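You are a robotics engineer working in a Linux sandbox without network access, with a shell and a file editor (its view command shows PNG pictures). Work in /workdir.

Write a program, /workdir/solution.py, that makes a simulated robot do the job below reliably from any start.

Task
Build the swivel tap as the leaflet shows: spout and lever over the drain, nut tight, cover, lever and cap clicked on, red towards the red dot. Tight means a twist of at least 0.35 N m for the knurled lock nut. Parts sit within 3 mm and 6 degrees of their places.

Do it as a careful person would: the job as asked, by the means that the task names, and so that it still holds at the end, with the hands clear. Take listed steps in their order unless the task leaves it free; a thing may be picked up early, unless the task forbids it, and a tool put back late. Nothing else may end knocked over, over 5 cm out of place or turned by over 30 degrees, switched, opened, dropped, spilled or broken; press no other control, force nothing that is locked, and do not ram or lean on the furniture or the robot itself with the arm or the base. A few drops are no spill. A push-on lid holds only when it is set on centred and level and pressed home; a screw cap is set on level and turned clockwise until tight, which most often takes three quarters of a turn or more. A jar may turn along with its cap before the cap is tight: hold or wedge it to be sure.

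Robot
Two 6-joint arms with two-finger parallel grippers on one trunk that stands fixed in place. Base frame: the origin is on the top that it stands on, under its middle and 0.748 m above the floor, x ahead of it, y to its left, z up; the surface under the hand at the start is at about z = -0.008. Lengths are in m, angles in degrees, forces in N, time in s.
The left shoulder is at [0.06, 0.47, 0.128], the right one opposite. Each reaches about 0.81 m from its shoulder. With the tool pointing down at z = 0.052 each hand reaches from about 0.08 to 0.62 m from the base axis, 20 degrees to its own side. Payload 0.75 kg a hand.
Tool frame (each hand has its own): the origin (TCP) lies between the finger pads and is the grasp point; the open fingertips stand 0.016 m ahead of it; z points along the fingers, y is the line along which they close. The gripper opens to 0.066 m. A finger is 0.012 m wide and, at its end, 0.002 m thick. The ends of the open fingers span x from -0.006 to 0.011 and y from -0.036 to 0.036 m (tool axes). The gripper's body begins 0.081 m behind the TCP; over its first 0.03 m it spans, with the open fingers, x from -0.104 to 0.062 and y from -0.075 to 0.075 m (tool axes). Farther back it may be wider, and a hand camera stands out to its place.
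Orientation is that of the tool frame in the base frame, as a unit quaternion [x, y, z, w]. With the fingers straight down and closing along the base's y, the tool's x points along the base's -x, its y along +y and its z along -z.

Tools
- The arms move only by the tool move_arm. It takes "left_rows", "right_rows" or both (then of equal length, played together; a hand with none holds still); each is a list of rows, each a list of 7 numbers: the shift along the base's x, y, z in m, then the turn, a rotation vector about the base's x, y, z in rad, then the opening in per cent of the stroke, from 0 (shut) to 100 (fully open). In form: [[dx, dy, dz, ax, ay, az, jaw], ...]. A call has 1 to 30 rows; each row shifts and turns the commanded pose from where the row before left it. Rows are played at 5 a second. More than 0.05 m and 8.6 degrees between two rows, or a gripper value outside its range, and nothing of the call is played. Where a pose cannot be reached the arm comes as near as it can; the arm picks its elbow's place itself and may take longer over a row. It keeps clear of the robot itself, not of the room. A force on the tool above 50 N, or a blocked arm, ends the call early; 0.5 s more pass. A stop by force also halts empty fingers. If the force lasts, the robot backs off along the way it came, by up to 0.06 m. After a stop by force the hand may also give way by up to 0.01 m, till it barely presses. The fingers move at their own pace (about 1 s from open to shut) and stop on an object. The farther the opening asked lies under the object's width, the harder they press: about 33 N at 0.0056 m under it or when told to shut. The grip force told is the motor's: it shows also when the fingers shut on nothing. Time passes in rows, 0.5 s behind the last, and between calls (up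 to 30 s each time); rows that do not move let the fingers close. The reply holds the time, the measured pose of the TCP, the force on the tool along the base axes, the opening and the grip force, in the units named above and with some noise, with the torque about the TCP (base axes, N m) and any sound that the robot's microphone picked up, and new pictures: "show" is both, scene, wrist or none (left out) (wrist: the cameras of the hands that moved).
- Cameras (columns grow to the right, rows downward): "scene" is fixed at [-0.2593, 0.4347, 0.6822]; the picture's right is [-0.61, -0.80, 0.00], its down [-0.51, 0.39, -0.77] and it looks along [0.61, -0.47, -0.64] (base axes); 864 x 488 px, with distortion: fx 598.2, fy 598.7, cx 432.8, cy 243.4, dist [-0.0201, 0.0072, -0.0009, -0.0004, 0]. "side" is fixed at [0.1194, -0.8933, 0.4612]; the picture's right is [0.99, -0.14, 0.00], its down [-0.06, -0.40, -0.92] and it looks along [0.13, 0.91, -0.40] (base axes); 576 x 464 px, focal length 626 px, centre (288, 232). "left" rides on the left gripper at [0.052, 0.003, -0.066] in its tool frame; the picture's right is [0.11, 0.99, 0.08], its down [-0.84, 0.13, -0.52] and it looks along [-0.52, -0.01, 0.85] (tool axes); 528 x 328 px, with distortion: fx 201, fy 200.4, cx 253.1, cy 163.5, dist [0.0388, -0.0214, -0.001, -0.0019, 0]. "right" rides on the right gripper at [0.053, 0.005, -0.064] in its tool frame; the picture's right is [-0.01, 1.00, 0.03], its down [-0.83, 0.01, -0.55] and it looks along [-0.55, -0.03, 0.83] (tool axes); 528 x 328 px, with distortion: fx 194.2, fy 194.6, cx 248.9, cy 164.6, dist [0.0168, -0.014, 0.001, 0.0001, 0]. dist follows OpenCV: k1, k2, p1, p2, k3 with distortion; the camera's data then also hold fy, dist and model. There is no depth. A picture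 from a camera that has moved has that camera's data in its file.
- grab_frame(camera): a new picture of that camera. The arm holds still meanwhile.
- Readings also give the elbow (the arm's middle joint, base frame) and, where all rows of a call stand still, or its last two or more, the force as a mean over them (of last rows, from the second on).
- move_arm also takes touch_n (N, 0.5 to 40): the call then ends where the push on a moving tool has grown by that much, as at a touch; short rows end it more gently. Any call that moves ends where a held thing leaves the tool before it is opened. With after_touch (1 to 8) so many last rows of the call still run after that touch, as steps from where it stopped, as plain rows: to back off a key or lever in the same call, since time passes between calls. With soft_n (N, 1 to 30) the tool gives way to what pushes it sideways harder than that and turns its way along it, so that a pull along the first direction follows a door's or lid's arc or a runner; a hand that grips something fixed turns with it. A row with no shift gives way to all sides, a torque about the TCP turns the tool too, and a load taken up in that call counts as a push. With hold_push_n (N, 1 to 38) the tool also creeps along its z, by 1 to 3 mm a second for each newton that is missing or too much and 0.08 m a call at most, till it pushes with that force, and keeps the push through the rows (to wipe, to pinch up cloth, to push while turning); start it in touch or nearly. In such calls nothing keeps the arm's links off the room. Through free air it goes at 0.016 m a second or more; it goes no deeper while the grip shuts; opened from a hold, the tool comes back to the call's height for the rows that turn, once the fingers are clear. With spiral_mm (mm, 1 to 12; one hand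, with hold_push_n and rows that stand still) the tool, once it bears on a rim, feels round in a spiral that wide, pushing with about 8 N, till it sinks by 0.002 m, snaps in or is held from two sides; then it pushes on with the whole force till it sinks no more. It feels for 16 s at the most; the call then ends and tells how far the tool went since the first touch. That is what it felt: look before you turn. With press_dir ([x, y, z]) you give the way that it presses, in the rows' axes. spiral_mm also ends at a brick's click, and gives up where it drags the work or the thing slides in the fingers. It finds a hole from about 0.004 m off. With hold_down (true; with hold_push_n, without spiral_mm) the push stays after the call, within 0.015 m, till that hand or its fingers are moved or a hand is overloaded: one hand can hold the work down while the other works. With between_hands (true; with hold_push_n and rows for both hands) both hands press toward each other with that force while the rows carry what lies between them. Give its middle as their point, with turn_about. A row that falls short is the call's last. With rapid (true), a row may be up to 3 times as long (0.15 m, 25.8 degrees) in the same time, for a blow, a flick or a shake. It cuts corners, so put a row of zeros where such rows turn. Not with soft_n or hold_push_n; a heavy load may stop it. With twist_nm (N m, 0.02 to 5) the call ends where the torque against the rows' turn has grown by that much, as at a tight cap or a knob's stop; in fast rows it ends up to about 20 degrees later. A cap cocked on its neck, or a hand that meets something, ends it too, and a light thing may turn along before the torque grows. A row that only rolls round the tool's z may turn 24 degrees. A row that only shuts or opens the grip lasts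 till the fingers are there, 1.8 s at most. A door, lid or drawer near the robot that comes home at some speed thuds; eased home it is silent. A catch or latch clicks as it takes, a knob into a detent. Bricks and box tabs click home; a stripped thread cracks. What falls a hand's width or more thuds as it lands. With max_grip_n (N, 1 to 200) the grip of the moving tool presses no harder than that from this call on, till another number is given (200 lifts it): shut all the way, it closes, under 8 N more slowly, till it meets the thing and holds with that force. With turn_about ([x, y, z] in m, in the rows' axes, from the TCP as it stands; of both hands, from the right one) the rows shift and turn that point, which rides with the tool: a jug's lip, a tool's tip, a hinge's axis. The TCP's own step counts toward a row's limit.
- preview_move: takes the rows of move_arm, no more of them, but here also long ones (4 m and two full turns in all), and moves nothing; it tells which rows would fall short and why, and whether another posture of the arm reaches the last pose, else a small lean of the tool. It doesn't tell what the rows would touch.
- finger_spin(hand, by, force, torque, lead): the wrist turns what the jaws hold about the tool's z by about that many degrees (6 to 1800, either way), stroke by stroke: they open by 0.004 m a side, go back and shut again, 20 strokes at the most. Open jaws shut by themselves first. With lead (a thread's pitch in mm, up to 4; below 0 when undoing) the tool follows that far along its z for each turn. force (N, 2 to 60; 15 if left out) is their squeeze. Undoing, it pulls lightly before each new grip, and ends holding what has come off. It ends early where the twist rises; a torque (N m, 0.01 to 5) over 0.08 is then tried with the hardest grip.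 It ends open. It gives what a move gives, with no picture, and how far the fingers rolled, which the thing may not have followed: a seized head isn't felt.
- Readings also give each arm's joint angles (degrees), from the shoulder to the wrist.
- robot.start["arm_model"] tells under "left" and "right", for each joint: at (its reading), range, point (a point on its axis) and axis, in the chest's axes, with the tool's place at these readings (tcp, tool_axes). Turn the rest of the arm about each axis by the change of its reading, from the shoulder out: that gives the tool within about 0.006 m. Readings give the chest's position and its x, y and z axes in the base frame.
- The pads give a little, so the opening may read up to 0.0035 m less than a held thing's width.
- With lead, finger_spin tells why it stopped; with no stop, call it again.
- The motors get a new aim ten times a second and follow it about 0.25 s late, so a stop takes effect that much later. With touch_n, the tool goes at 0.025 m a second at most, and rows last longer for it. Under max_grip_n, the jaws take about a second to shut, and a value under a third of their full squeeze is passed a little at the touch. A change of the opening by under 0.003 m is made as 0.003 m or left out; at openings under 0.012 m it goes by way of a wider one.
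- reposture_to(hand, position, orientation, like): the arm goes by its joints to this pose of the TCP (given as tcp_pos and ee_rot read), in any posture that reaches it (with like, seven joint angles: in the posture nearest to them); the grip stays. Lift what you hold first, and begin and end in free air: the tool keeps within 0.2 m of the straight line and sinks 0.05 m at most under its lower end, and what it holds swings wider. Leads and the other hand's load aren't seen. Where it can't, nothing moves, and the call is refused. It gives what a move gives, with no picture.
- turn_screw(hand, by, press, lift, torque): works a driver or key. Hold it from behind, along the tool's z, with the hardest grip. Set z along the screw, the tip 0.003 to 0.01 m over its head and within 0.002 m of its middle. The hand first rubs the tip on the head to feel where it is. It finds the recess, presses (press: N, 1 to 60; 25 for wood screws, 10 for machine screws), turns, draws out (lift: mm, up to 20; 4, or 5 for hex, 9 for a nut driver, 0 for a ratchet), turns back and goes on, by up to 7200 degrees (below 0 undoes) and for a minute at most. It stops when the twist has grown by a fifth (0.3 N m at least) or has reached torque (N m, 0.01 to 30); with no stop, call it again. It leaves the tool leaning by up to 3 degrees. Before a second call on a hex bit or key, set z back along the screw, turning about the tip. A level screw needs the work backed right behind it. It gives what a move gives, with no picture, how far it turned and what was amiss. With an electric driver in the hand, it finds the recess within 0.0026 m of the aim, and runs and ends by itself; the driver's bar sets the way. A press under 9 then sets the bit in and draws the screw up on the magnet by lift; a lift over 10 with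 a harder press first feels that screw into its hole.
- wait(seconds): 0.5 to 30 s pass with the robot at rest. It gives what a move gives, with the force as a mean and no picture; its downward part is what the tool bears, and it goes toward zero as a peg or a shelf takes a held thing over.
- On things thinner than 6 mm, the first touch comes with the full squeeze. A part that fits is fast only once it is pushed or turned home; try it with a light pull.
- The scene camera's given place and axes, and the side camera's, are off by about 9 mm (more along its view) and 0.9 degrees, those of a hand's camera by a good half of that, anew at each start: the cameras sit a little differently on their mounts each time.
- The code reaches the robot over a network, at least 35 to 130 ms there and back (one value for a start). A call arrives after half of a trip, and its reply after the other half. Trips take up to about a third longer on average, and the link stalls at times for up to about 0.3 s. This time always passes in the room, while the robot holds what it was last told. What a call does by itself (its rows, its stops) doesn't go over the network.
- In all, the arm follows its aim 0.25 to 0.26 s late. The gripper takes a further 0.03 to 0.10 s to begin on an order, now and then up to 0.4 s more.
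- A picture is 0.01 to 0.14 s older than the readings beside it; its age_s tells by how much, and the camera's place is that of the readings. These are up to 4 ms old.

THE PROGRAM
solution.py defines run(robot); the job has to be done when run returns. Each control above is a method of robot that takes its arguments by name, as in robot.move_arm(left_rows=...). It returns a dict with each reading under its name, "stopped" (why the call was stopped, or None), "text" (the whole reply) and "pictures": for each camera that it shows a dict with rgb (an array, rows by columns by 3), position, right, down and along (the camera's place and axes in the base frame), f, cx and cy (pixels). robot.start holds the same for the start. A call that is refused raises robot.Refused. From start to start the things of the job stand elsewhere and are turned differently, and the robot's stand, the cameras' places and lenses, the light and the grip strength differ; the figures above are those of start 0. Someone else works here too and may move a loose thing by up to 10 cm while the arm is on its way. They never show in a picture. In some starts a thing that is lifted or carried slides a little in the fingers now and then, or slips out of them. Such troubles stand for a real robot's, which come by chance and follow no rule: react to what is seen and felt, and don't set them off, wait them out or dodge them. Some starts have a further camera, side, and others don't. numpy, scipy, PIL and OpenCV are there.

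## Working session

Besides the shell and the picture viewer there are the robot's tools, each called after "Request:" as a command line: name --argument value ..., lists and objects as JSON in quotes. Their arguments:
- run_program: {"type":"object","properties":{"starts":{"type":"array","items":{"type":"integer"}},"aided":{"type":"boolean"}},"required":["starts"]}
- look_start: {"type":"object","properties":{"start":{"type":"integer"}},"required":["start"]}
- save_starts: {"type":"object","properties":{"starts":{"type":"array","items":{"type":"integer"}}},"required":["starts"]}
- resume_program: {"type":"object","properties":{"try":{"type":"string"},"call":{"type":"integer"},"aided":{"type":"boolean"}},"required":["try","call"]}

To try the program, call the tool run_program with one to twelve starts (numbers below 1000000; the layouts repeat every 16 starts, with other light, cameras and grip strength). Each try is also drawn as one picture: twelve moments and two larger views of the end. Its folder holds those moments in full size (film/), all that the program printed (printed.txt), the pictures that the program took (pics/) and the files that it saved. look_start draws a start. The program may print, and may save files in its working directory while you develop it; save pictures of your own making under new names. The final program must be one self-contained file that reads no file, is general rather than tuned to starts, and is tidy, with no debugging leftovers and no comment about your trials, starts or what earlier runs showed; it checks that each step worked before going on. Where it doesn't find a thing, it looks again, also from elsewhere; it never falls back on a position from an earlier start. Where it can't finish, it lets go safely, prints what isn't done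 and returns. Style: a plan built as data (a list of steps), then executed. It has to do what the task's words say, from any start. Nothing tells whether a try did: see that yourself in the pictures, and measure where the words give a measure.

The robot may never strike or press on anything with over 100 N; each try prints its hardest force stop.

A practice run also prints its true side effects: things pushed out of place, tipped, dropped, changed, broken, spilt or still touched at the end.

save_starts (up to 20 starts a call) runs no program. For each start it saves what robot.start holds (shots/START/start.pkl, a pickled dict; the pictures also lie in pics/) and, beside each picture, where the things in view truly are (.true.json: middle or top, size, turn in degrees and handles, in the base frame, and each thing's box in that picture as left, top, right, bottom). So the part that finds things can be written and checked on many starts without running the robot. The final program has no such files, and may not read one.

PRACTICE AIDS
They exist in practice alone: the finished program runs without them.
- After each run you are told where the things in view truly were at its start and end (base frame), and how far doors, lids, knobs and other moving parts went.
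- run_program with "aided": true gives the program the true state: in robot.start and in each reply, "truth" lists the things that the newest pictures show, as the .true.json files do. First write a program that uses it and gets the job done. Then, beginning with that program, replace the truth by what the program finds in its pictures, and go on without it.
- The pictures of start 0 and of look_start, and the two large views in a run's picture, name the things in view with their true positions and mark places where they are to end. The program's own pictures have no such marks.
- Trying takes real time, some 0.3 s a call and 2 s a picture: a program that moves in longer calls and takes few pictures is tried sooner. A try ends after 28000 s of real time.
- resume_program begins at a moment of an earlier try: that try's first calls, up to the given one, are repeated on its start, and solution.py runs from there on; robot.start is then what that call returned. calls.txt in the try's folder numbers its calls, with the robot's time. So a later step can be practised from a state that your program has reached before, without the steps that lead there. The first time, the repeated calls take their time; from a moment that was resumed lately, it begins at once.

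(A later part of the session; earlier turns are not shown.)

```bash
cd /workdir && ls && wc -l src/* dev/*.py && cat build.sh state.sh && cat src/10_geometry.py src/20_shapes.py
```

```text
__pycache__
build.sh
dev
mont.py
pics
runs
shots
solution.py
src
start0
state.sh
   112 src/10_geometry.py
   286 src/20_shapes.py
   228 src/30_vision.py
   211 src/40_arm.py
    65 src/50_calib.py
    37 src/55_table.py
   132 src/60_cell.py
   103 src/70_grasps.py
   313 src/80_handling.py
    34 src/90_plan.py
    32 dev/aid.py
    38 dev/aid2.py
  1578 dev/core.py
    57 dev/dbg.py
    23 dev/e1.py
    10 dev/e10.py
    38 dev/e11.py
    28 dev/e2.py
    27 dev/e3.py
    27 dev/e4.py
    13 dev/e5.py
    21 dev/e6.py
    49 dev/e7.py
    23 dev/e8.py
    27 dev/e9.py
    58 dev/ef.py
    47 dev/off.py
    12 dev/t1.py
    18 dev/t10.py
     7 dev/t11.py
    13 dev/t12.py
    55 dev/t13.py
    13 dev/t14.py
    15 dev/t15.py
    33 dev/t16.py
     8 dev/t17.py
    17 dev/t18.py
    16 dev/t19.py
    11 dev/t2.py
    32 dev/t20.py
    33 dev/t21.py
    10 dev/t22.py
     3 dev/t23.py
    19 dev/t24.py
    10 dev/t25.py
    57 dev/t3.py
    33 dev/t4.py
    12 dev/t5.py
     7 dev/t6.py
    45 dev/t7.py
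     7 dev/t8.py
    15 dev/t9.py
    66 dev/xlib.py
  4184 total
#!/bin/sh
# usage: build.sh [dev files appended]
cd /workdir; cat src/*.py dev/dbg.py > dev/core.py; cat src/*.py "$@" > solution.py; python3 -m py_compile solution.py
#!/bin/sh
# usage: state.sh runs/NNN/cp_X.pkl  -> appends the state to solution.py
python3 -c "
import base64,zlib,sys
print('STATE=',base64.b64encode(zlib.compress(open(sys.argv[1],'rb').read())))" $1 >> /workdir/solution.py
"""Builds the swivel tap of the leaflet.

The plate and the parts are known by their edges and are measured by fitting those edges to
the pictures. The plate serves as the target on which the arms' joint readings and camera
mounts are calibrated. Poses are 4 x 4 matrices in the base frame; lengths are in metres,
except those of shapes, which are nominal millimetres, scaled by the measured size of the kit.
"""
import itertools
from dataclasses import dataclass, replace

import cv2
import numpy as np
from scipy.ndimage import binary_opening, distance_transform_edt, map_coordinates
from scipy.optimize import least_squares
from scipy.spatial.transform import Rotation

MM = 0.001
DEG = np.pi / 180
UP = np.array([0.0, 0.0, 1.0])


class Trouble(Exception):
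    """A step did not go as it should."""


# ---------------------------------------------------------------- geometry

def turn(vector):
    return Rotation.from_rotvec(np.array(vector, float)).as_matrix()


def turn_of(matrix):
    return Rotation.from_matrix(matrix[:3, :3]).as_rotvec()


def about_y(angle):
    c, s = np.cos(angle), np.sin(angle)
    return np.array([[c, 0, s], [0, 1, 0], [-s, 0, c]])


def about_z(angle):
    c, s = np.cos(angle), np.sin(angle)
    return np.array([[c, -s, 0], [s, c, 0], [0, 0, 1]])


def frame(position=(0, 0, 0), axes=np.eye(3)):
    pose = np.eye(4)
    pose[:3, :3] = axes
    pose[:3, 3] = position
    return pose


def inverse(pose):
    return frame(-pose[:3, :3].T @ pose[:3, 3], pose[:3, :3].T)


def to_world(pose, points):
    return np.asarray(points) @ pose[:3, :3].T + pose[:3, 3]


def to_local(pose, points):
    return (np.asarray(points) - pose[:3, 3]) @ pose[:3, :3]


def raised(pose, height):
    return frame(UP * height) @ pose


def step_pose(step):
    """The pose of a six-vector: shift, then rotation vector."""
    return frame(step[:3], turn(step[3:]))


def pose_step(pose):
    return np.r_[pose[:3, 3], turn_of(pose)]


def gap(pose, goal):
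    """Shift and rotation vector, in base axes, that lead from pose to goal."""
    return np.r_[goal[:3, 3] - pose[:3, 3], turn_of(goal[:3, :3] @ pose[:3, :3].T)]


def between(pose, goal, share):
    step = gap(pose, goal) * share
    return frame(pose[:3, 3] + step[:3], turn(step[3:]) @ pose[:3, :3])


def heading(pose):
    return np.arctan2(pose[1, 0], pose[0, 0])


def lean(pose):
    return np.arccos(np.clip(pose[2, 2], -1, 1))


def wrap(angle):
    return (angle + np.pi) % (2 * np.pi) - np.pi


def length(vectors):
    return np.linalg.norm(vectors, axis=-1)


def spread(shift_mm, turn_deg):
    """A six-vector from millimetres and degrees, each one number or three."""
    return np.r_[np.ones(3) * shift_mm * MM, np.ones(3) * turn_deg * DEG]


def lattice(*axes):
    return np.stack(np.meshgrid(*axes, indexing="ij"), -1).reshape(-1, len(axes))


# ---------------------------------------------------------------- shapes

def arc(radius, z, x=0.0, y=0.0, span=(0, 360), pitch=2.5):
    """Points and tangents along a level circle."""
    count = max(int((span[1] - span[0]) * DEG * radius / pitch), 4)
    angle = (span[0] + (span[1] - span[0]) * (np.arange(count) + 0.5) / count) * DEG
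    c, s = np.cos(angle), np.sin(angle)
    return np.stack([x + radius * c, y + radius * s, z + 0 * c, -s, c, 0 * c], 1)


def line(start, end, pitch=2.5):
    """Points and tangents along a straight edge."""
    way = np.subtract(end, start, dtype=float)
    count = max(int(length(way) / pitch), 2)
    points = start + way * ((np.arange(count) + 0.5) / count)[:, None]
    return np.hstack([points, np.tile(way / length(way), (count, 1))])


def mirrored(*edges):
    edges = np.vstack(edges)
    return np.vstack([edges, edges * [1, -1, 1, 1, -1, 1]])


def slab_span(start, way, low, high):
    """Where rays enter and leave the space between two bounds."""
    way = np.where(np.abs(way) < 1e-9, 1e-9, way)
    first, second = (low - start) / way, (high - start) / way
    return np.minimum(first, second), np.maximum(first, second)


@dataclass
class Tube:
    """An upright cylinder, hollow if it has a bore."""
    radius: float
    low: float
    high: float
    bore: float = 0.0
    outlined: bool = True

    def outline(self, eye):
        distance = length(eye[:2])
        if not self.outlined or distance < 1.3 * self.radius:
            return []
        sides = np.arctan2(eye[1], eye[0]) + np.array([-1, 1]) * np.arccos(self.radius / distance)
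        feet = self.radius * np.stack([np.cos(sides), np.sin(sides)], 1)
        return [line((*foot, self.low + 1), (*foot, self.high - 1)) for foot in feet]

    def hides(self, points, eye, margin):
        way = eye - points
        a = (way[:, :2] ** 2).sum(1) + 1e-9
        b = (way[:, :2] * points[:, :2]).sum(1)

        def crossing(radius):
            root = np.sqrt(np.maximum(b * b - a * ((points[:, :2] ** 2).sum(1) - radius ** 2), 0))
            return (-b - root) / a, (-b + root) / a

        enter, leave = crossing(self.radius + margin)
        first, last = slab_span(points[:, 2], way[:, 2], self.low - margin, self.high + margin)
        enter, leave = np.maximum(enter, first).clip(0, 1), np.minimum(leave, last).clip(0, 1)
        hidden = leave > enter
        if self.bore > max(margin, 0):
            first, last = crossing(self.bore - margin)
            hidden &= (enter < first) | (leave > last)
        return hidden

    def skin(self):
        return np.vstack([arc(self.radius, z, pitch=12)[:, :3] for z in (self.low, self.high)])

    def distance(self, points):
        out = length(points[..., :2]) - self.radius
        over = np.maximum(points[..., 2] - self.high, self.low - points[..., 2])
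        return np.hypot(out.clip(0), over.clip(0)) + np.maximum(out, over).clip(None, 0)


class Dome(Tube):
    """A tube whose outside is rounded off all the way from low to high."""

    def outline(self, eye):
        bend = self.high - self.low
        rim = arc(self.radius - bend, self.low, pitch=1.5)
        outward = rim[:, :2] / (self.radius - bend)
        out, over = outward @ eye[:2] - self.radius + bend, eye[2] - self.low
        slope = np.arctan2(over, out) - np.arccos((bend / np.hypot(over, out)).clip(0, 1))
        rim[:, :3] += bend * np.c_[outward * np.cos(slope)[:, None], np.sin(slope)]
        return [rim[slope > 0]]

    def hides(self, points, eye, margin):
        return super().hides(points, eye, margin - 0.3 * (self.high - self.low) * (margin < 0))


@dataclass
class Block:
    """A box between two corners."""
    low: tuple
    high: tuple

    def outline(self, eye):
        return []

    def hides(self, points, eye, margin):
        low, high = np.subtract(self.low, margin), np.add(self.high, margin)
        first, last = slab_span(points, eye - points, low, high)
        return last.min(1).clip(0, 1) > first.max(1).clip(0, 1)

    def skin(self):
        return lattice(*[np.linspace(a, b, int((b - a) / 16) + 2)
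                         for a, b in zip(self.low, self.high)])

    def distance(self, points):
        out = np.maximum(points - self.high, self.low - points)
        return length(out.clip(0)) + out.max(-1).clip(None, 0)


@dataclass
class Grip:
    """How a part is held: across this width, the fingertips this far above its underside."""
    width: float
    tips: float
    force: float


@dataclass(eq=False)
class Shape:
    """A part stands on its origin; its arm, handle or lug points along -x. Keyed: not round."""
    name: str
    edges: list
    solids: list
    grip: Grip = None
    keyed: bool = False

    @property
    def height(self):
        return max(solid.skin()[:, 2].max() for solid in self.solids)

    def skin(self):
        return np.vstack([solid.skin() for solid in self.solids])


@dataclass(eq=False)
class Thing:
    """A shape at a pose; unit is the true length of its nominal millimetre."""
    shape: Shape
    pose: np.ndarray
    unit: float

    @property
    def position(self):
        return self.pose[:3, 3]

    def at(self, pose):
        return replace(self, pose=pose)

    def world(self, points):
        return to_world(self.pose, np.asarray(points) * self.unit)

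    def local(self, points):
        return to_local(self.pose, points) / self.unit

    def hides(self, points, eye, margin):
        points, eye = self.local(points), self.local(eye)
        hidden = np.zeros(len(points), bool)
        for solid in self.shape.solids:
            hidden |= solid.hides(points, eye, margin)
        return hidden

    def distance(self, points):
        points = self.local(points)
        return np.min([solid.distance(points) for solid in self.shape.solids], 0) * self.unit

    def edges(self, eye, others=()):
        """Points and tangents of the edges that can be seen from eye."""
        outlines = [edge for solid in self.shape.solids for edge in solid.outline(self.local(eye))]
        edges = np.vstack(self.shape.edges + outlines)
        points = self.world(edges[:, :3])
        hidden = self.hides(points, eye, -0.3)
        for other in others:
            hidden |= other.hides(points, eye, 1.0) & (other.distance(points) > 1.5 * MM)
            hidden |= other.hides(points, eye, -0.3)
        return points[~hidden], edges[~hidden, 3:] @ self.pose[:3, :3].T


class Stack:
    """Things that move as one; the pose is that of the first."""

    def __init__(self, members):
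        self.members, self.pose = members, members[0].pose

    def at(self, pose):
        change = pose @ inverse(self.pose)
        return Stack([member.at(change @ member.pose) for member in self.members])

    def edges(self, eye, others=()):
        edges = [member.edges(eye, [*others, *(m for m in self.members if m is not member)])
                 for member in self.members]
        return map(np.vstack, zip(*edges))


PLATE_THICKNESS = 10.0
DOT = np.array([-20.0, 48.0, 0.2])
DRAIN = np.array([-118.0, 0.0, 2.0])

PLATE = Shape(
    "plate",
    [mirrored(line((-155, 69.5, 0), (44, 69.5, 0), 5), arc(8.8, DOT[2], *DOT[:2])),
     line((-159.6, -64, 0), (-159.6, 64, 0), 5), line((49, -64, 0), (49, 64, 0), 5),
     arc(14.7, DRAIN[2], DRAIN[0], pitch=3), arc(21.9, 0.5, DRAIN[0], pitch=4),
     arc(26.9, 35.8, pitch=4), arc(15.5, 102.5, span=(-160, 160))],
    [Block((-159.6, -69.5, -PLATE_THICKNESS), (49, 69.5, 0)), Tube(33, 0, 4, outlined=False),
     Tube(26.9, 0, 35.8, outlined=False), Tube(20.45, 36, 88), Tube(18, 88, 102.5, 15.5, False)])
RING = Shape(
    "slide ring", [arc(27, 7.7), arc(21, 7.7), arc(27, 0.5), arc(21, 0.5)], [Tube(27, 0, 7.7, 21)],
    Grip(54, 1.5, 200))
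SPOUT = Shape(
    "spout",
    [arc(26.8, 40), arc(21, 40), mirrored(line((-30, 14.2, 35.8), (-125, 14.2, 35.8), 4)),
     line((-133.3, -8, 35.8), (-133.3, 8, 35.8))],
    [Tube(27, 0, 40, 21, False), Block((-133.5, -14.4, 16), (-23, 14.4, 35.8)),
     Block((-130, -11, 0), (-108, 11, 16))],
    Grip(54, 14, 200), keyed=True)
CARTRIDGE = Shape(
    "cartridge",
    [arc(14.1, 0), arc(15.1, 12.4), arc(15.1, 34.2), arc(10.7, 45.8),
     line((-4, -4, 60), (-4, 4, 60), 1), line((4, -4, 60), (4, 4, 60), 1),
     line((-18.5, -3, 28.5), (-18.5, 3, 28.5), 1),
     mirrored(line((-4, 4, 60), (4, 4, 60), 1), line((-15.5, 3, 28.5), (-18.5, 3, 28.5), 1),
              line((-4, 4, 47), (-4, 4, 59), 1.5), line((4, 4, 47), (4, 4, 59), 1.5),
              line((-18.5, 3, 22), (-18.5, 3, 28), 1.5))],
    [Tube(15.1, 3, 34.2), Tube(10.7, 34.2, 45.8), Block((-4, -4, 45.8), (4, 4, 60)),
     Block((-18.5, -3, 21), (-15, 3, 28.5)), Tube(14.1, 0, 3, outlined=False)],
    Grip(21, 35.5, 200), keyed=True)
NUT = Shape(
    "lock nut", [arc(22.6, 15), arc(10.75, 15, pitch=1.5), arc(22.6, 0)], [Tube(22.6, 0, 15, 10.75)],
    Grip(46, 2, 200))
COVER = Shape(
    "cover", [arc(26.5, 0), arc(11, 25, pitch=1.2)],
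    [Tube(26.5, 0, 18.2, 24), Dome(26.5, 18.2, 24.4, 11)], Grip(54, 4, 200))
LEVER = Shape(
    "lever",
    [arc(22.9, 22, span=(-140, 140)), arc(25, 19.6, span=(-140, 140), pitch=4), arc(25, 0),
     arc(3.9, 26.3, pitch=1.5), mirrored(line((-25, 11.3, 21.8), (-81, 11.3, 21), 3)),
     line((-87.2, -7, 21), (-87.2, 7, 21))],
    [Tube(25, 0, 19.6), Tube(22.9, 19.6, 22, outlined=False), Tube(3, 22, 28, outlined=False),
     Block((-87.2, -11.9, 15), (-22, 11.9, 21))],
    Grip(50, 4, 200), keyed=True)
CAP = Shape(
    "cap", [arc(8.5, 9.5, pitch=1.5), line((-7.5, 0, 9.5), (7.5, 0, 9.5), 0.8)],
    [Tube(9.5, 0, 9.5, outlined=False)], Grip(19, 2, 200), keyed=True)


def hand_skin(width):
    """Points on the fingers, the camera, the gripper's body and the wrist, in the tool frame."""
    finger = np.vstack([lattice(np.linspace(0.356 * z - 7, 12.4 - 0.19 * z, 3),
                                [0, min(9.5 - 0.467 * z, 35)], [z])
                        for z in (16, 8, 0, -10, -25, -40, -60)]) + [0, width / 2 / MM, 0]
    blocks = [Block((35, -22, -80), (75, 22, -58)), Block((-104, -75, -96), (62, 75, -81))]
    wrist = [arc(45, z, pitch=30)[:, :3] for z in (-130, -170, -210, -240)]
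    return np.vstack([finger, finger * [1, -1, 1], *[b.skin() for b in blocks], *wrist]) * MM


def finger_blocks(width):
    """Both fingers as solids in the tool frame."""
    y = width / 2 / MM
    spans = [(z, sorted([side * y, side * (y + 9.5 - 0.467 * z)]))
             for z in (6, -6, -20, -36, -54) for side in (-1, 1)]
    return Shape("fingers", [], [Block((0.356 * z - 7, low, z), (12.4 - 0.19 * z, high, 0.87 * z + 11))
                                 for z, (low, high) in spans])


def finger_shape(width):
    """The straight outlines of both fingers in the tool frame, at an opening of width metres."""
    y = width / 2 / MM
    edges = [line((9.54, y + 0.53, 14), (17.0, y + 18.73, -25), 1.5)]
    if width > 25 * MM:
        edges += [line((8, y - 0.2, 15), (0, y - 0.2, 15), 1.3),
                  line((-1, y - 0.2, 15), (-18.8, y + 4.66, -35), 1.8)]
    return Shape("fingers", [mirrored(*edges)], [])


def finger_outlines(width):
    """Polygons in the tool frame that cover the fingers as their own camera sees them."""
    corners = np.array([(-23.5, 6, -48), (-1, -0.2, 15), (9.2, -0.2, 15), (19.5, 25.5, -39),
                        (21, 70, -38), (-10, 70, -60)]) * MM + [0, width / 2, 0]
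    outline = np.vstack([np.linspace(a, b, 12) for a, b in zip(corners, corners[1:])])
    return outline, outline * [1, -1, 1]
```

```bash
cd /workdir && cat src/30_vision.py src/40_arm.py
```

```text
# ---------------------------------------------------------------- pictures

class View:
    """A picture with its lens, the camera's pose and a mask of the pixels free of fingers."""

    def __init__(self, picture):
        self.rgb = np.asarray(picture["rgb"])[..., :3].astype(np.float32)
        self.focal = np.array([picture["f"], picture.get("fy", picture["f"])])
        self.centre = np.array([picture["cx"], picture["cy"]])
        self.distortion = np.array(picture.get("dist", np.zeros(5)), float)
        axes = np.array([picture["right"], picture["down"], picture["along"]]).T
        self.pose = frame(picture["position"], turn(turn_of(axes)))
        self.mask = np.zeros(self.rgb.shape[:2], np.uint8)
        self.mask[3:-3, 3:-3] = 1
        self.arm = self.joints = self.width = None

    @property
    def eye(self):
        return self.pose[:3, 3]

    def project(self, points):
        """Pixels of base-frame points; what lies far out of view lands far off the picture."""
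        local = to_local(self.pose, points)
        depth = np.maximum(local[..., 2], 0.1 * length(local) + 1e-9)
        x, y = local[..., 0] / depth, local[..., 1] / depth
        k1, k2, p1, p2, k3 = self.distortion
        square = np.minimum(x * x + y * y, 3.0)
        gain = 1 + square * (k1 + square * (k2 + square * k3))
        bent = np.stack([x * gain + 2 * p1 * x * y + p2 * (square + 2 * x * x),
                         y * gain + p1 * (square + 2 * y * y) + 2 * p2 * x * y], -1)
        return bent * self.focal + self.centre

    def shows(self, pixels):
        rows, columns = self.mask.shape
        index = np.round(pixels).astype(int)
        return self.mask[index[..., 1].clip(0, rows - 1), index[..., 0].clip(0, columns - 1)] > 0

    def sample(self, pixels, image=None, method=cv2.INTER_LINEAR):
        """Values of the picture, or of an image of its size, at a table of pixels."""
        image = self.rgb if image is None else image
        return cv2.remap(image, pixels.astype(np.float32), None, method,
                         borderMode=cv2.BORDER_REPLICATE)

    def colours(self, points):
        return self.sample(self.project(points)[None])[0]

    def mask_fingers(self, tool):
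        for outline in finger_outlines(self.width):
            polygon = np.round(self.project(to_world(tool, outline))).astype(np.int32)
            cv2.fillPoly(self.mask, [polygon], 0)
            cv2.polylines(self.mask, [polygon], True, 0, 5)

    def outline(self, thing, others=()):
        """Points, pixels and picture normals of the edges of thing that should show here."""
        points, tangents = thing.edges(self.eye, others)
        pixels = self.project(points)
        along = self.project(points + tangents * 0.1 * MM) - pixels
        normals = along[:, ::-1] * [1, -1] / (length(along)[:, None] + 1e-12)
        shown = self.shows(pixels)
        return points[shown], pixels[shown], normals[shown]

    def nearest_edges(self, pixels, normals, reach):
        """Offset along each normal to the likeliest colour edge, and that edge's contrast."""
        offsets = np.arange(-reach - 1.5, reach + 1.6, 0.5)
        across = pixels[:, None] + normals[:, None] * offsets[:, None]
        along = (normals[:, ::-1] * [-1, 1])[:, None]
        profile = sum(self.sample(across + side * along, method=cv2.INTER_CUBIC)
                      for side in (-1, 0, 1)) / 3
        slope = length(profile[:, 4:] + profile[:, 3:-1] - profile[:, 1:-3] - profile[:, :-4]) / 3
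        before, here, after, offsets = slope[:, :-2], slope[:, 1:-1], slope[:, 2:], offsets[3:-3]
        merit = here * (here >= before) * (here >= after) * np.exp(-(offsets / reach) ** 2)
        best = np.arange(len(pixels)), merit.argmax(1)
        bend = np.minimum(before[best] - 2 * here[best] + after[best], -1e-6)
        fine = (0.25 * (before[best] - after[best]) / bend).clip(-0.5, 0.5)
        return offsets[best[1]] + fine, here[best] * (merit[best] > 0)


@dataclass
class Fit:
    """A thing fitted to pictures. The covariance is that of a step in the pivot's frame."""
    thing: Thing
    covariance: np.ndarray
    matched: int
    shown: int

    @property
    def share(self):
        return self.matched / max(self.shown, 1)


def fit_edges(views, thing, freedom, reaches=(4, 2.5, 1.5), others=(), pivot=None):
    """Moves thing until its edges lie on those of the pictures.

    freedom is the expected size of the step, axis by axis, in the frame of the pivot.
    """
    pivot = thing.pose if pivot is None else pivot
    relative = inverse(pivot) @ thing.pose
    prior = np.diag(np.maximum(freedom, 1e-7) ** -2.0)
    step, information, matched, shown = np.zeros(6), prior, 0, 0
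    for reach in reaches:
        slopes, misses, shown = [np.zeros((0, 6))], [np.zeros(0)], 0
        for view in views:
            points, pixels, normals = view.outline(thing, others)
            if not len(points):
                continue
            shown += len(points)
            offsets, contrast = view.nearest_edges(pixels, normals, reach)
            moved = view.project(points[:, None] + 1e-5 * pivot[:3, :3].T) - pixels[:, None]
            pull = (moved * normals[:, None]).sum(2) / 1e-5
            lever = to_local(pivot, points) - step[:3]
            slopes.append(np.hstack([pull, np.cross(lever, pull)])[contrast > 4])
            misses.append(offsets[contrast > 4])
        slopes, misses = np.vstack(slopes), np.concatenate(misses)
        change = np.zeros(6)
        for softness in reach * np.array([1, 0.6, 0.4, 0.25, 0.25]):
            weights = 1 / (softness ** 2 + (misses - slopes @ change) ** 2)
            information = slopes.T * weights @ slopes + prior
            change = np.linalg.solve(information, slopes.T * weights @ misses - prior @ step)
        step = step + change
        thing = thing.at(pivot @ step_pose(step) @ relative)
        matched = int((np.abs(misses - slopes @ change) < 0.7).sum())
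    return Fit(thing, np.linalg.inv(information), matched, shown)


def edge_field(rgb, blur=1.0):
    """For each pixel the direction of its edge, as a doubled angle, weighted by its clearness."""
    smooth = cv2.GaussianBlur(rgb, (0, 0), 0.8)
    gx, gy = cv2.Sobel(smooth, -1, 1, 0) / 8, cv2.Sobel(smooth, -1, 0, 1) / 8
    xx, yy, xy = (gx * gx).sum(2), (gy * gy).sum(2), (gx * gy).sum(2)
    field = np.dstack([xx - yy, 2 * xy]) / (xx + yy + 40)[..., None]
    return cv2.GaussianBlur(field, (0, 0), blur)


def doubled(normals):
    x, y = normals[..., 0], normals[..., 1]
    return np.stack([x * x - y * y, 2 * x * y], -1)


def fit_mount(views, mount):
    """The camera's pose in the tool frame, from where the fingers show in its pictures."""
    fingers = Thing(finger_shape(views[0].width), inverse(mount), MM)
    copies = []
    for view in views:
        copy = View.__new__(View)
        vars(copy).update(vars(view), pose=np.eye(4), mask=np.pad(view.mask[3:-3, 3:-3] | 1, 3))
        copies.append(copy)
    first = copies[0]
    light = cv2.GaussianBlur(np.mean([np.log(v.rgb.max(2) + 20) for v in views], 0), (0, 0), 1.5)
    edges = fingers.shape.edges[0][::3]
    points = fingers.world(edges[:, :3])
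    pixels = first.project(points)
    along = first.project(fingers.world(edges[:, :3] + 0.1 * edges[:, 3:])) - pixels
    normals = along[:, ::-1] * [1, -1] / length(along)[:, None]
    middles = np.outer(np.sign(edges[:, 1]), [0, views[0].width / 2 / MM + 6, 0]) + [4, 0, -10]
    normals *= np.sign(((pixels - first.project(fingers.world(middles))) * normals).sum(1))[:, None]
    shifts = lattice(*[np.arange(-21, 21.1, 1.5) * MM] * 3)
    pixels = first.project(points + shifts[:, None])
    contrast = (first.sample(pixels + 3 * normals, light)
                - first.sample(pixels - 3 * normals, light))
    best = (np.tanh(2 * contrast) * first.shows(pixels)).sum(1).argmax()
    return fit_edges(copies, fingers.at(frame(shifts[best]) @ fingers.pose), spread(5, 0.5),
                     (6, 4, 2.5, 1.5), pivot=np.eye(4))


class Chart:
    """A level grid on which pictures are laid out as seen from above."""

    def __init__(self, low, high, pitch):
        self.low, self.pitch = np.array(low, float), pitch
        axes = [np.arange(a, b, pitch) for a, b in zip(low, high)]
        self.places = np.stack(np.meshgrid(*axes), -1)

    def points(self, height):
        return np.dstack([self.places, np.full(self.places.shape[:2], height)])

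    def lay_out(self, view, height):
        pixels = view.project(self.points(height))
        return view.sample(pixels), view.shows(pixels)

    def peaks(self, score, count, apart):
        """The best cells of score, as (value, place), no two of them near each other."""
        score, found = score.copy(), []
        for _ in range(count):
            cell = np.unravel_index(score.argmax(), score.shape)
            found.append((score[cell], self.places[cell]))
            score[length(self.places - self.places[cell]) < apart] = -np.inf
        return found


def spot_strength(image, radius):
    """How far a disc of that radius stands out from its ground on every side."""
    inner = cv2.GaussianBlur(image, (0, 0), radius / 2.5)
    size = int(1.9 * radius)
    ring = cv2.circle(np.zeros((2 * size + 1,) * 2, np.uint8), (size, size), size, 1)
    return inner - cv2.dilate(inner, ring) * 0.5 - cv2.filter2D(inner, -1, ring / ring.sum()) * 0.5


def find_plate(view, unit=MM):
    """Looks for the two dots and the drain; gives the plate's fit and the red dot's side."""
    chart = Chart((0.0, -0.4), (0.65, 0.45), 2 * MM)
    rgb, shown = chart.lay_out(view, 0.0)
    red, green, blue = np.log(rgb + 10).transpose(2, 0, 1)
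    reds = chart.peaks(spot_strength(red - green, 4.5) * shown, 5, 20 * MM)
    blues = chart.peaks(spot_strength(blue - red, 4.5) * shown, 5, 20 * MM)
    drains = chart.peaks(spot_strength(-green, 8) * shown, 12, 30 * MM)
    best = None
    for (_, one), (_, other), (_, drain) in itertools.product(reds, blues, drains):
        ahead, across = (one + other) / 2 - drain, one - other
        if not (0.07 < length(ahead) < 0.13 and 0.075 < length(across) < 0.125
                and abs(ahead @ across) < 0.2 * length(ahead) * length(across)):
            continue
        side = np.sign(ahead[0] * across[1] - ahead[1] * across[0])
        axes = about_z(np.arctan2(ahead[1], ahead[0]))
        plate = Thing(PLATE, frame(np.r_[drain, 0] - axes @ DRAIN * unit, axes), unit)
        marks = np.array([DOT * [1, side, 1], DOT * [1, -side, 1], DRAIN])
        seen = view.project(np.c_[[one, other, drain], np.zeros(3)])

        def misses(step):
            pixels = view.project(plate.at(plate.pose @ step_pose(step)).world(marks))
            return np.r_[(pixels - seen).ravel(), step / spread(50, (3, 3, 10))]

        plate = plate.at(plate.pose @ step_pose(least_squares(misses, np.zeros(6)).x))
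        fit = fit_edges([view], plate, spread(20, 4), (7, 5, 4, 2.5, 1.5))
        if fit.share > 0.6 and fit.matched > 120 and (not best or fit.matched > best[0].matched):
            best = fit, side
    return best


# ---------------------------------------------------------------- arms

UPPER_ARM, ELBOW_SET = np.hypot(0.3, 0.06), np.arctan2(0.06, 0.3)
FOREARM, HAND = 0.3, 0.1998
JOINT_LOW = np.array([-170, -95, 30, -100, 12, -171]) * DEG
JOINT_HIGH = np.array([170, 67, 165, 100, 123, 171]) * DEG
FRICTION = np.array([0.33, 0.6, 0.38, 0.18, 0.1, 0.36]) * DEG  # how far a joint trails its aim
STICKING = np.array([0.24, 0.55, 0.22, 0.08, 0.03, 0.26]) * DEG  # the same for a small nudge
STIFFNESS = np.array([43.0, 265.0, 227.0, 78.0, 37.0, 10.0])  # N m a radian
STROKE = 0.066


class Blocked(Trouble):
    """A move ended early."""


def sag(joints):
    """How far gravity draws the joints from their aim."""
    upper, fore = np.sin(joints[1] + ELBOW_SET), np.sin(joints[1] + joints[2])
    return np.array([0, 1.1 * upper + 0.56 * fore, 0.5 * fore, 0, 0, 0]) * DEG


class Arm:
    """One arm. Joints are as its motors read them; tool poses are corrected by the calibration."""

    def __init__(self, robot, name):
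        self.robot, self.name = robot, name
        start = robot.start
        self.shoulder = np.add(start["arm_model"][name]["point"][1], start["chest position"])
        self.offsets, self.shift = np.zeros(6), np.zeros(3)
        self.lead = np.zeros(6)  # how far the aim is ahead of each joint, within its friction
        self.jaw = 100.0
        self.load = None  # what it holds, with its pose in the tool frame
        self.snapped = False
        self.take_in(start)
        self.told_mount = inverse(self.chain(self.joints)) @ View(start["pictures"][name]).pose
        self.mount = self.told_mount

    def chain(self, joints):
        waist = about_z(joints[0])
        upper = waist @ about_y(joints[1] + ELBOW_SET)
        fore = waist @ about_y(joints[1] + joints[2])
        hand = fore @ about_z(joints[3]) @ about_y(joints[4]) @ about_z(joints[5])
        reach = upper[:, 2] * UPPER_ARM + fore[:, 2] * FOREARM + hand[:, 2] * HAND
        return frame(self.shoulder + reach, hand)

    def unchain(self, pose):
        wrist = pose[:3, 3] - pose[:3, 2] * HAND - self.shoulder
        cosine = (wrist @ wrist - UPPER_ARM ** 2 - FOREARM ** 2) / (2 * UPPER_ARM * FOREARM)
        bend = np.arccos(np.clip(cosine, -1, 1))
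        waist = np.arctan2(wrist[1], wrist[0])
        upper = (np.arctan2(length(wrist[:2]), wrist[2])
                 - np.arctan2(FOREARM * np.sin(bend), UPPER_ARM + FOREARM * np.cos(bend)))
        hand = (about_z(waist) @ about_y(upper + bend)).T @ pose[:3, :3]
        return np.array([waist, upper - ELBOW_SET, bend + ELBOW_SET,
                         np.arctan2(hand[1, 2], hand[0, 2]), np.arccos(np.clip(hand[2, 2], -1, 1)),
                         np.arctan2(hand[2, 1], -hand[2, 0])])

    def tool_at(self, joints):
        return frame(self.shift) @ self.chain(joints + self.offsets)

    def joints_for(self, tool):
        joints = self.unchain(frame(-self.shift) @ tool) - self.offsets
        return np.r_[joints[:5], wrap(joints[5])]

    def room(self, tool):
        """How far the joints stay from their limits at that pose; below zero it is out of reach."""
        joints = self.joints_for(tool)
        return min((joints - JOINT_LOW).min(), (JOINT_HIGH - joints).min())

    def bearing(self, place):
        """Level axes whose x points from the shoulder toward place."""
        return about_z(np.arctan2(place[1] - self.shoulder[1], place[0] - self.shoulder[0]))

    def within_reach(self, tool):
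        """That pose, with the fingers leaning outward as far as it takes to reach it."""
        lean_out = turn(-DEG * self.bearing(tool[:3, 3])[:, 1])
        for _ in range(25):
            if self.joints_for(tool)[2] < JOINT_LOW[2]:
                tool = frame(tool[:3, 3], lean_out @ tool[:3, :3])
        return tool

    @property
    def tool(self):
        return self.tool_at(self.joints)

    @property
    def held(self):
        return self.load.at(self.tool @ self.load.pose)

    @property
    def fingers(self):
        return Thing(finger_blocks(self.width), self.tool, MM)

    def skin(self):
        """Points on the hand and on what it holds, in the tool frame."""
        loads = [self.load.world(self.load.shape.skin())] if self.load else []
        return np.vstack([hand_skin(self.width), *loads])

    def jacobian(self, point):
        """The motion of a pose that rides with the tool, for a turn of each joint."""
        here = self.tool @ point
        return np.stack([gap(here, self.tool_at(self.joints + nudge) @ point) / 1e-5
                         for nudge in 1e-5 * np.eye(6)], 1)

    def take_in(self, reply):
        def reading(key):
            return np.array(reply[f"{self.name}_{key}"], float)

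        axes = Rotation.from_quat(reading("ee_rot")).as_matrix()
        self.joints = self.unchain(frame(reading("tcp_pos"), axes))
        self.width, self.squeeze = float(reading("width")), float(reading("finger_force"))
        self.force, self.torque = reading("wrist_force"), reading("wrist_torque")
        self.snapped |= "snap" in reply["text"].partition("heard:")[2].partition("\n")[0]
        return reply

    def view_of(self, picture):
        view = View(picture)
        view.arm, view.width = self, self.width
        view.joints = self.joints = self.unchain(view.pose @ inverse(self.told_mount))
        self.correct(view)
        return view

    def correct(self, view):
        """Gives a view of this hand the pose and mask that the present calibration implies."""
        tool = self.tool_at(view.joints)
        view.pose = tool @ self.mount
        view.mask[3:-3, 3:-3] = 1
        view.mask_fingers(tool)

    def look(self):
        return self.view_of(self.robot.grab_frame(camera=self.name)["pictures"][self.name])

    def send(self, steps, **options):
        """Plays six-vector steps as rows."""
        rows = [[*map(float, step), float(self.jaw)] for step in steps]
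        for first in range(0, len(rows), 30):
            chunk = {f"{self.name}_rows": rows[first:first + 30]}
            reply = self.take_in(self.robot.move_arm(**chunk, **options))
            if reply["stopped"]:
                self.lead = np.zeros(6)
                raise Blocked(reply["stopped"])
            if "robot's body" in reply["text"]:
                raise Blocked(f"the {self.name} arm would meet the robot itself")

    def aim_through(self, aims, **options):
        """Leads the motors' aim through these joint values, from where it is now."""
        poses = [self.chain(aim - sag(aim)) for aim in [self.joints + self.lead, *aims]]
        self.send([gap(a, b) for a, b in zip(poses, poses[1:])], **options)
        self.lead = aims[-1] - self.joints

    def follow(self, path, **options):
        """Follows joint values with the aim leading by the friction, then lets the joints rest."""
        aims, lead, last = [], self.lead.clip(-FRICTION, FRICTION), self.joints
        for joints in path:
            lead = np.where(np.abs(joints - last) > 1e-5, np.sign(joints - last) * FRICTION, lead)
            aims.append(joints + lead)
            last = joints
        self.aim_through(aims + [aims[-1]] * 2 + [last], **options)
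        self.lead = (0.3 * self.lead).clip(-FRICTION, FRICTION)

    def straight(self, start, goal, pace):
        """Joint values along a straight line of the tool, pace metres apart."""
        step = gap(start, goal)
        count = int(max(length(step[:3]) / pace, length(step[3:]) / (5 * DEG))) + 1
        poses = [between(start, goal, (row + 1) / count) for row in range(count)]
        if min(map(self.room, poses)) < min(self.room(start), 0) - 3 * DEG:
            raise Trouble(f"the {self.name} arm cannot reach {np.round(goal[:3, 3], 3)}")
        return [self.joints_for(pose) for pose in poses]

    def sweep(self, start, goal, pace):
        """Joint values along a straight line of the joints."""
        way = length(self.tool_at(goal)[:3, 3] - self.tool_at(start)[:3, 3])
        change = np.abs(goal - start)
        swing = change[[0, 3, 5]].sum() + abs((goal - start)[[1, 2, 4]].sum())
        count = int(max(way / pace, swing / (6 * DEG), change[:3].max() / (3.5 * DEG))) + 1
        return list(np.linspace(start, goal, count + 1)[1:])

    def move(self, goal, pace=15 * MM, **options):
        self.follow(self.straight(self.tool, goal, pace), **options)

    def rise(self, height):
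        self.move(self.within_reach(raised(self.tool, height)), 10 * MM)

    def settle(self, goal, tolerance, point=np.eye(4), tries=8):
        """Nudges the joints until a pose that rides with the tool is at goal."""
        wanted = self.joints_for(goal @ inverse(point))
        for _ in range(tries):
            if np.abs(gap(self.tool @ point, goal) / tolerance).max() < 1:
                break
            miss = wanted - self.joints
            self.aim_through([wanted + STICKING * np.tanh(miss / (0.08 * DEG))] * 2 + [wanted])
            self.lead = (0.5 * self.lead).clip(-FRICTION, FRICTION)

    def guide(self, poses, point, forces):
        """Leads a pose that rides with the tool through poses while it presses with forces."""
        path = np.array([self.joints_for(pose @ inverse(point)) for pose in poses])
        course = np.diff(path, axis=0, prepend=[self.joints])
        strain = forces @ self.jacobian(point)[:3] / STIFFNESS
        self.aim_through(list(path + FRICTION * np.tanh(course / (0.05 * DEG)) + strain))

    def ease(self):
        """Takes the push off."""
        self.aim_through(np.linspace(self.joints + self.lead, self.joints, 5)[1:])
        self.lead = self.lead.clip(-FRICTION, FRICTION)

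    def set_jaw(self, width, **options):
        self.jaw = float(np.clip(100 * width / STROKE, 0, 100))
        self.send(np.zeros((2, 6)), **options)
```

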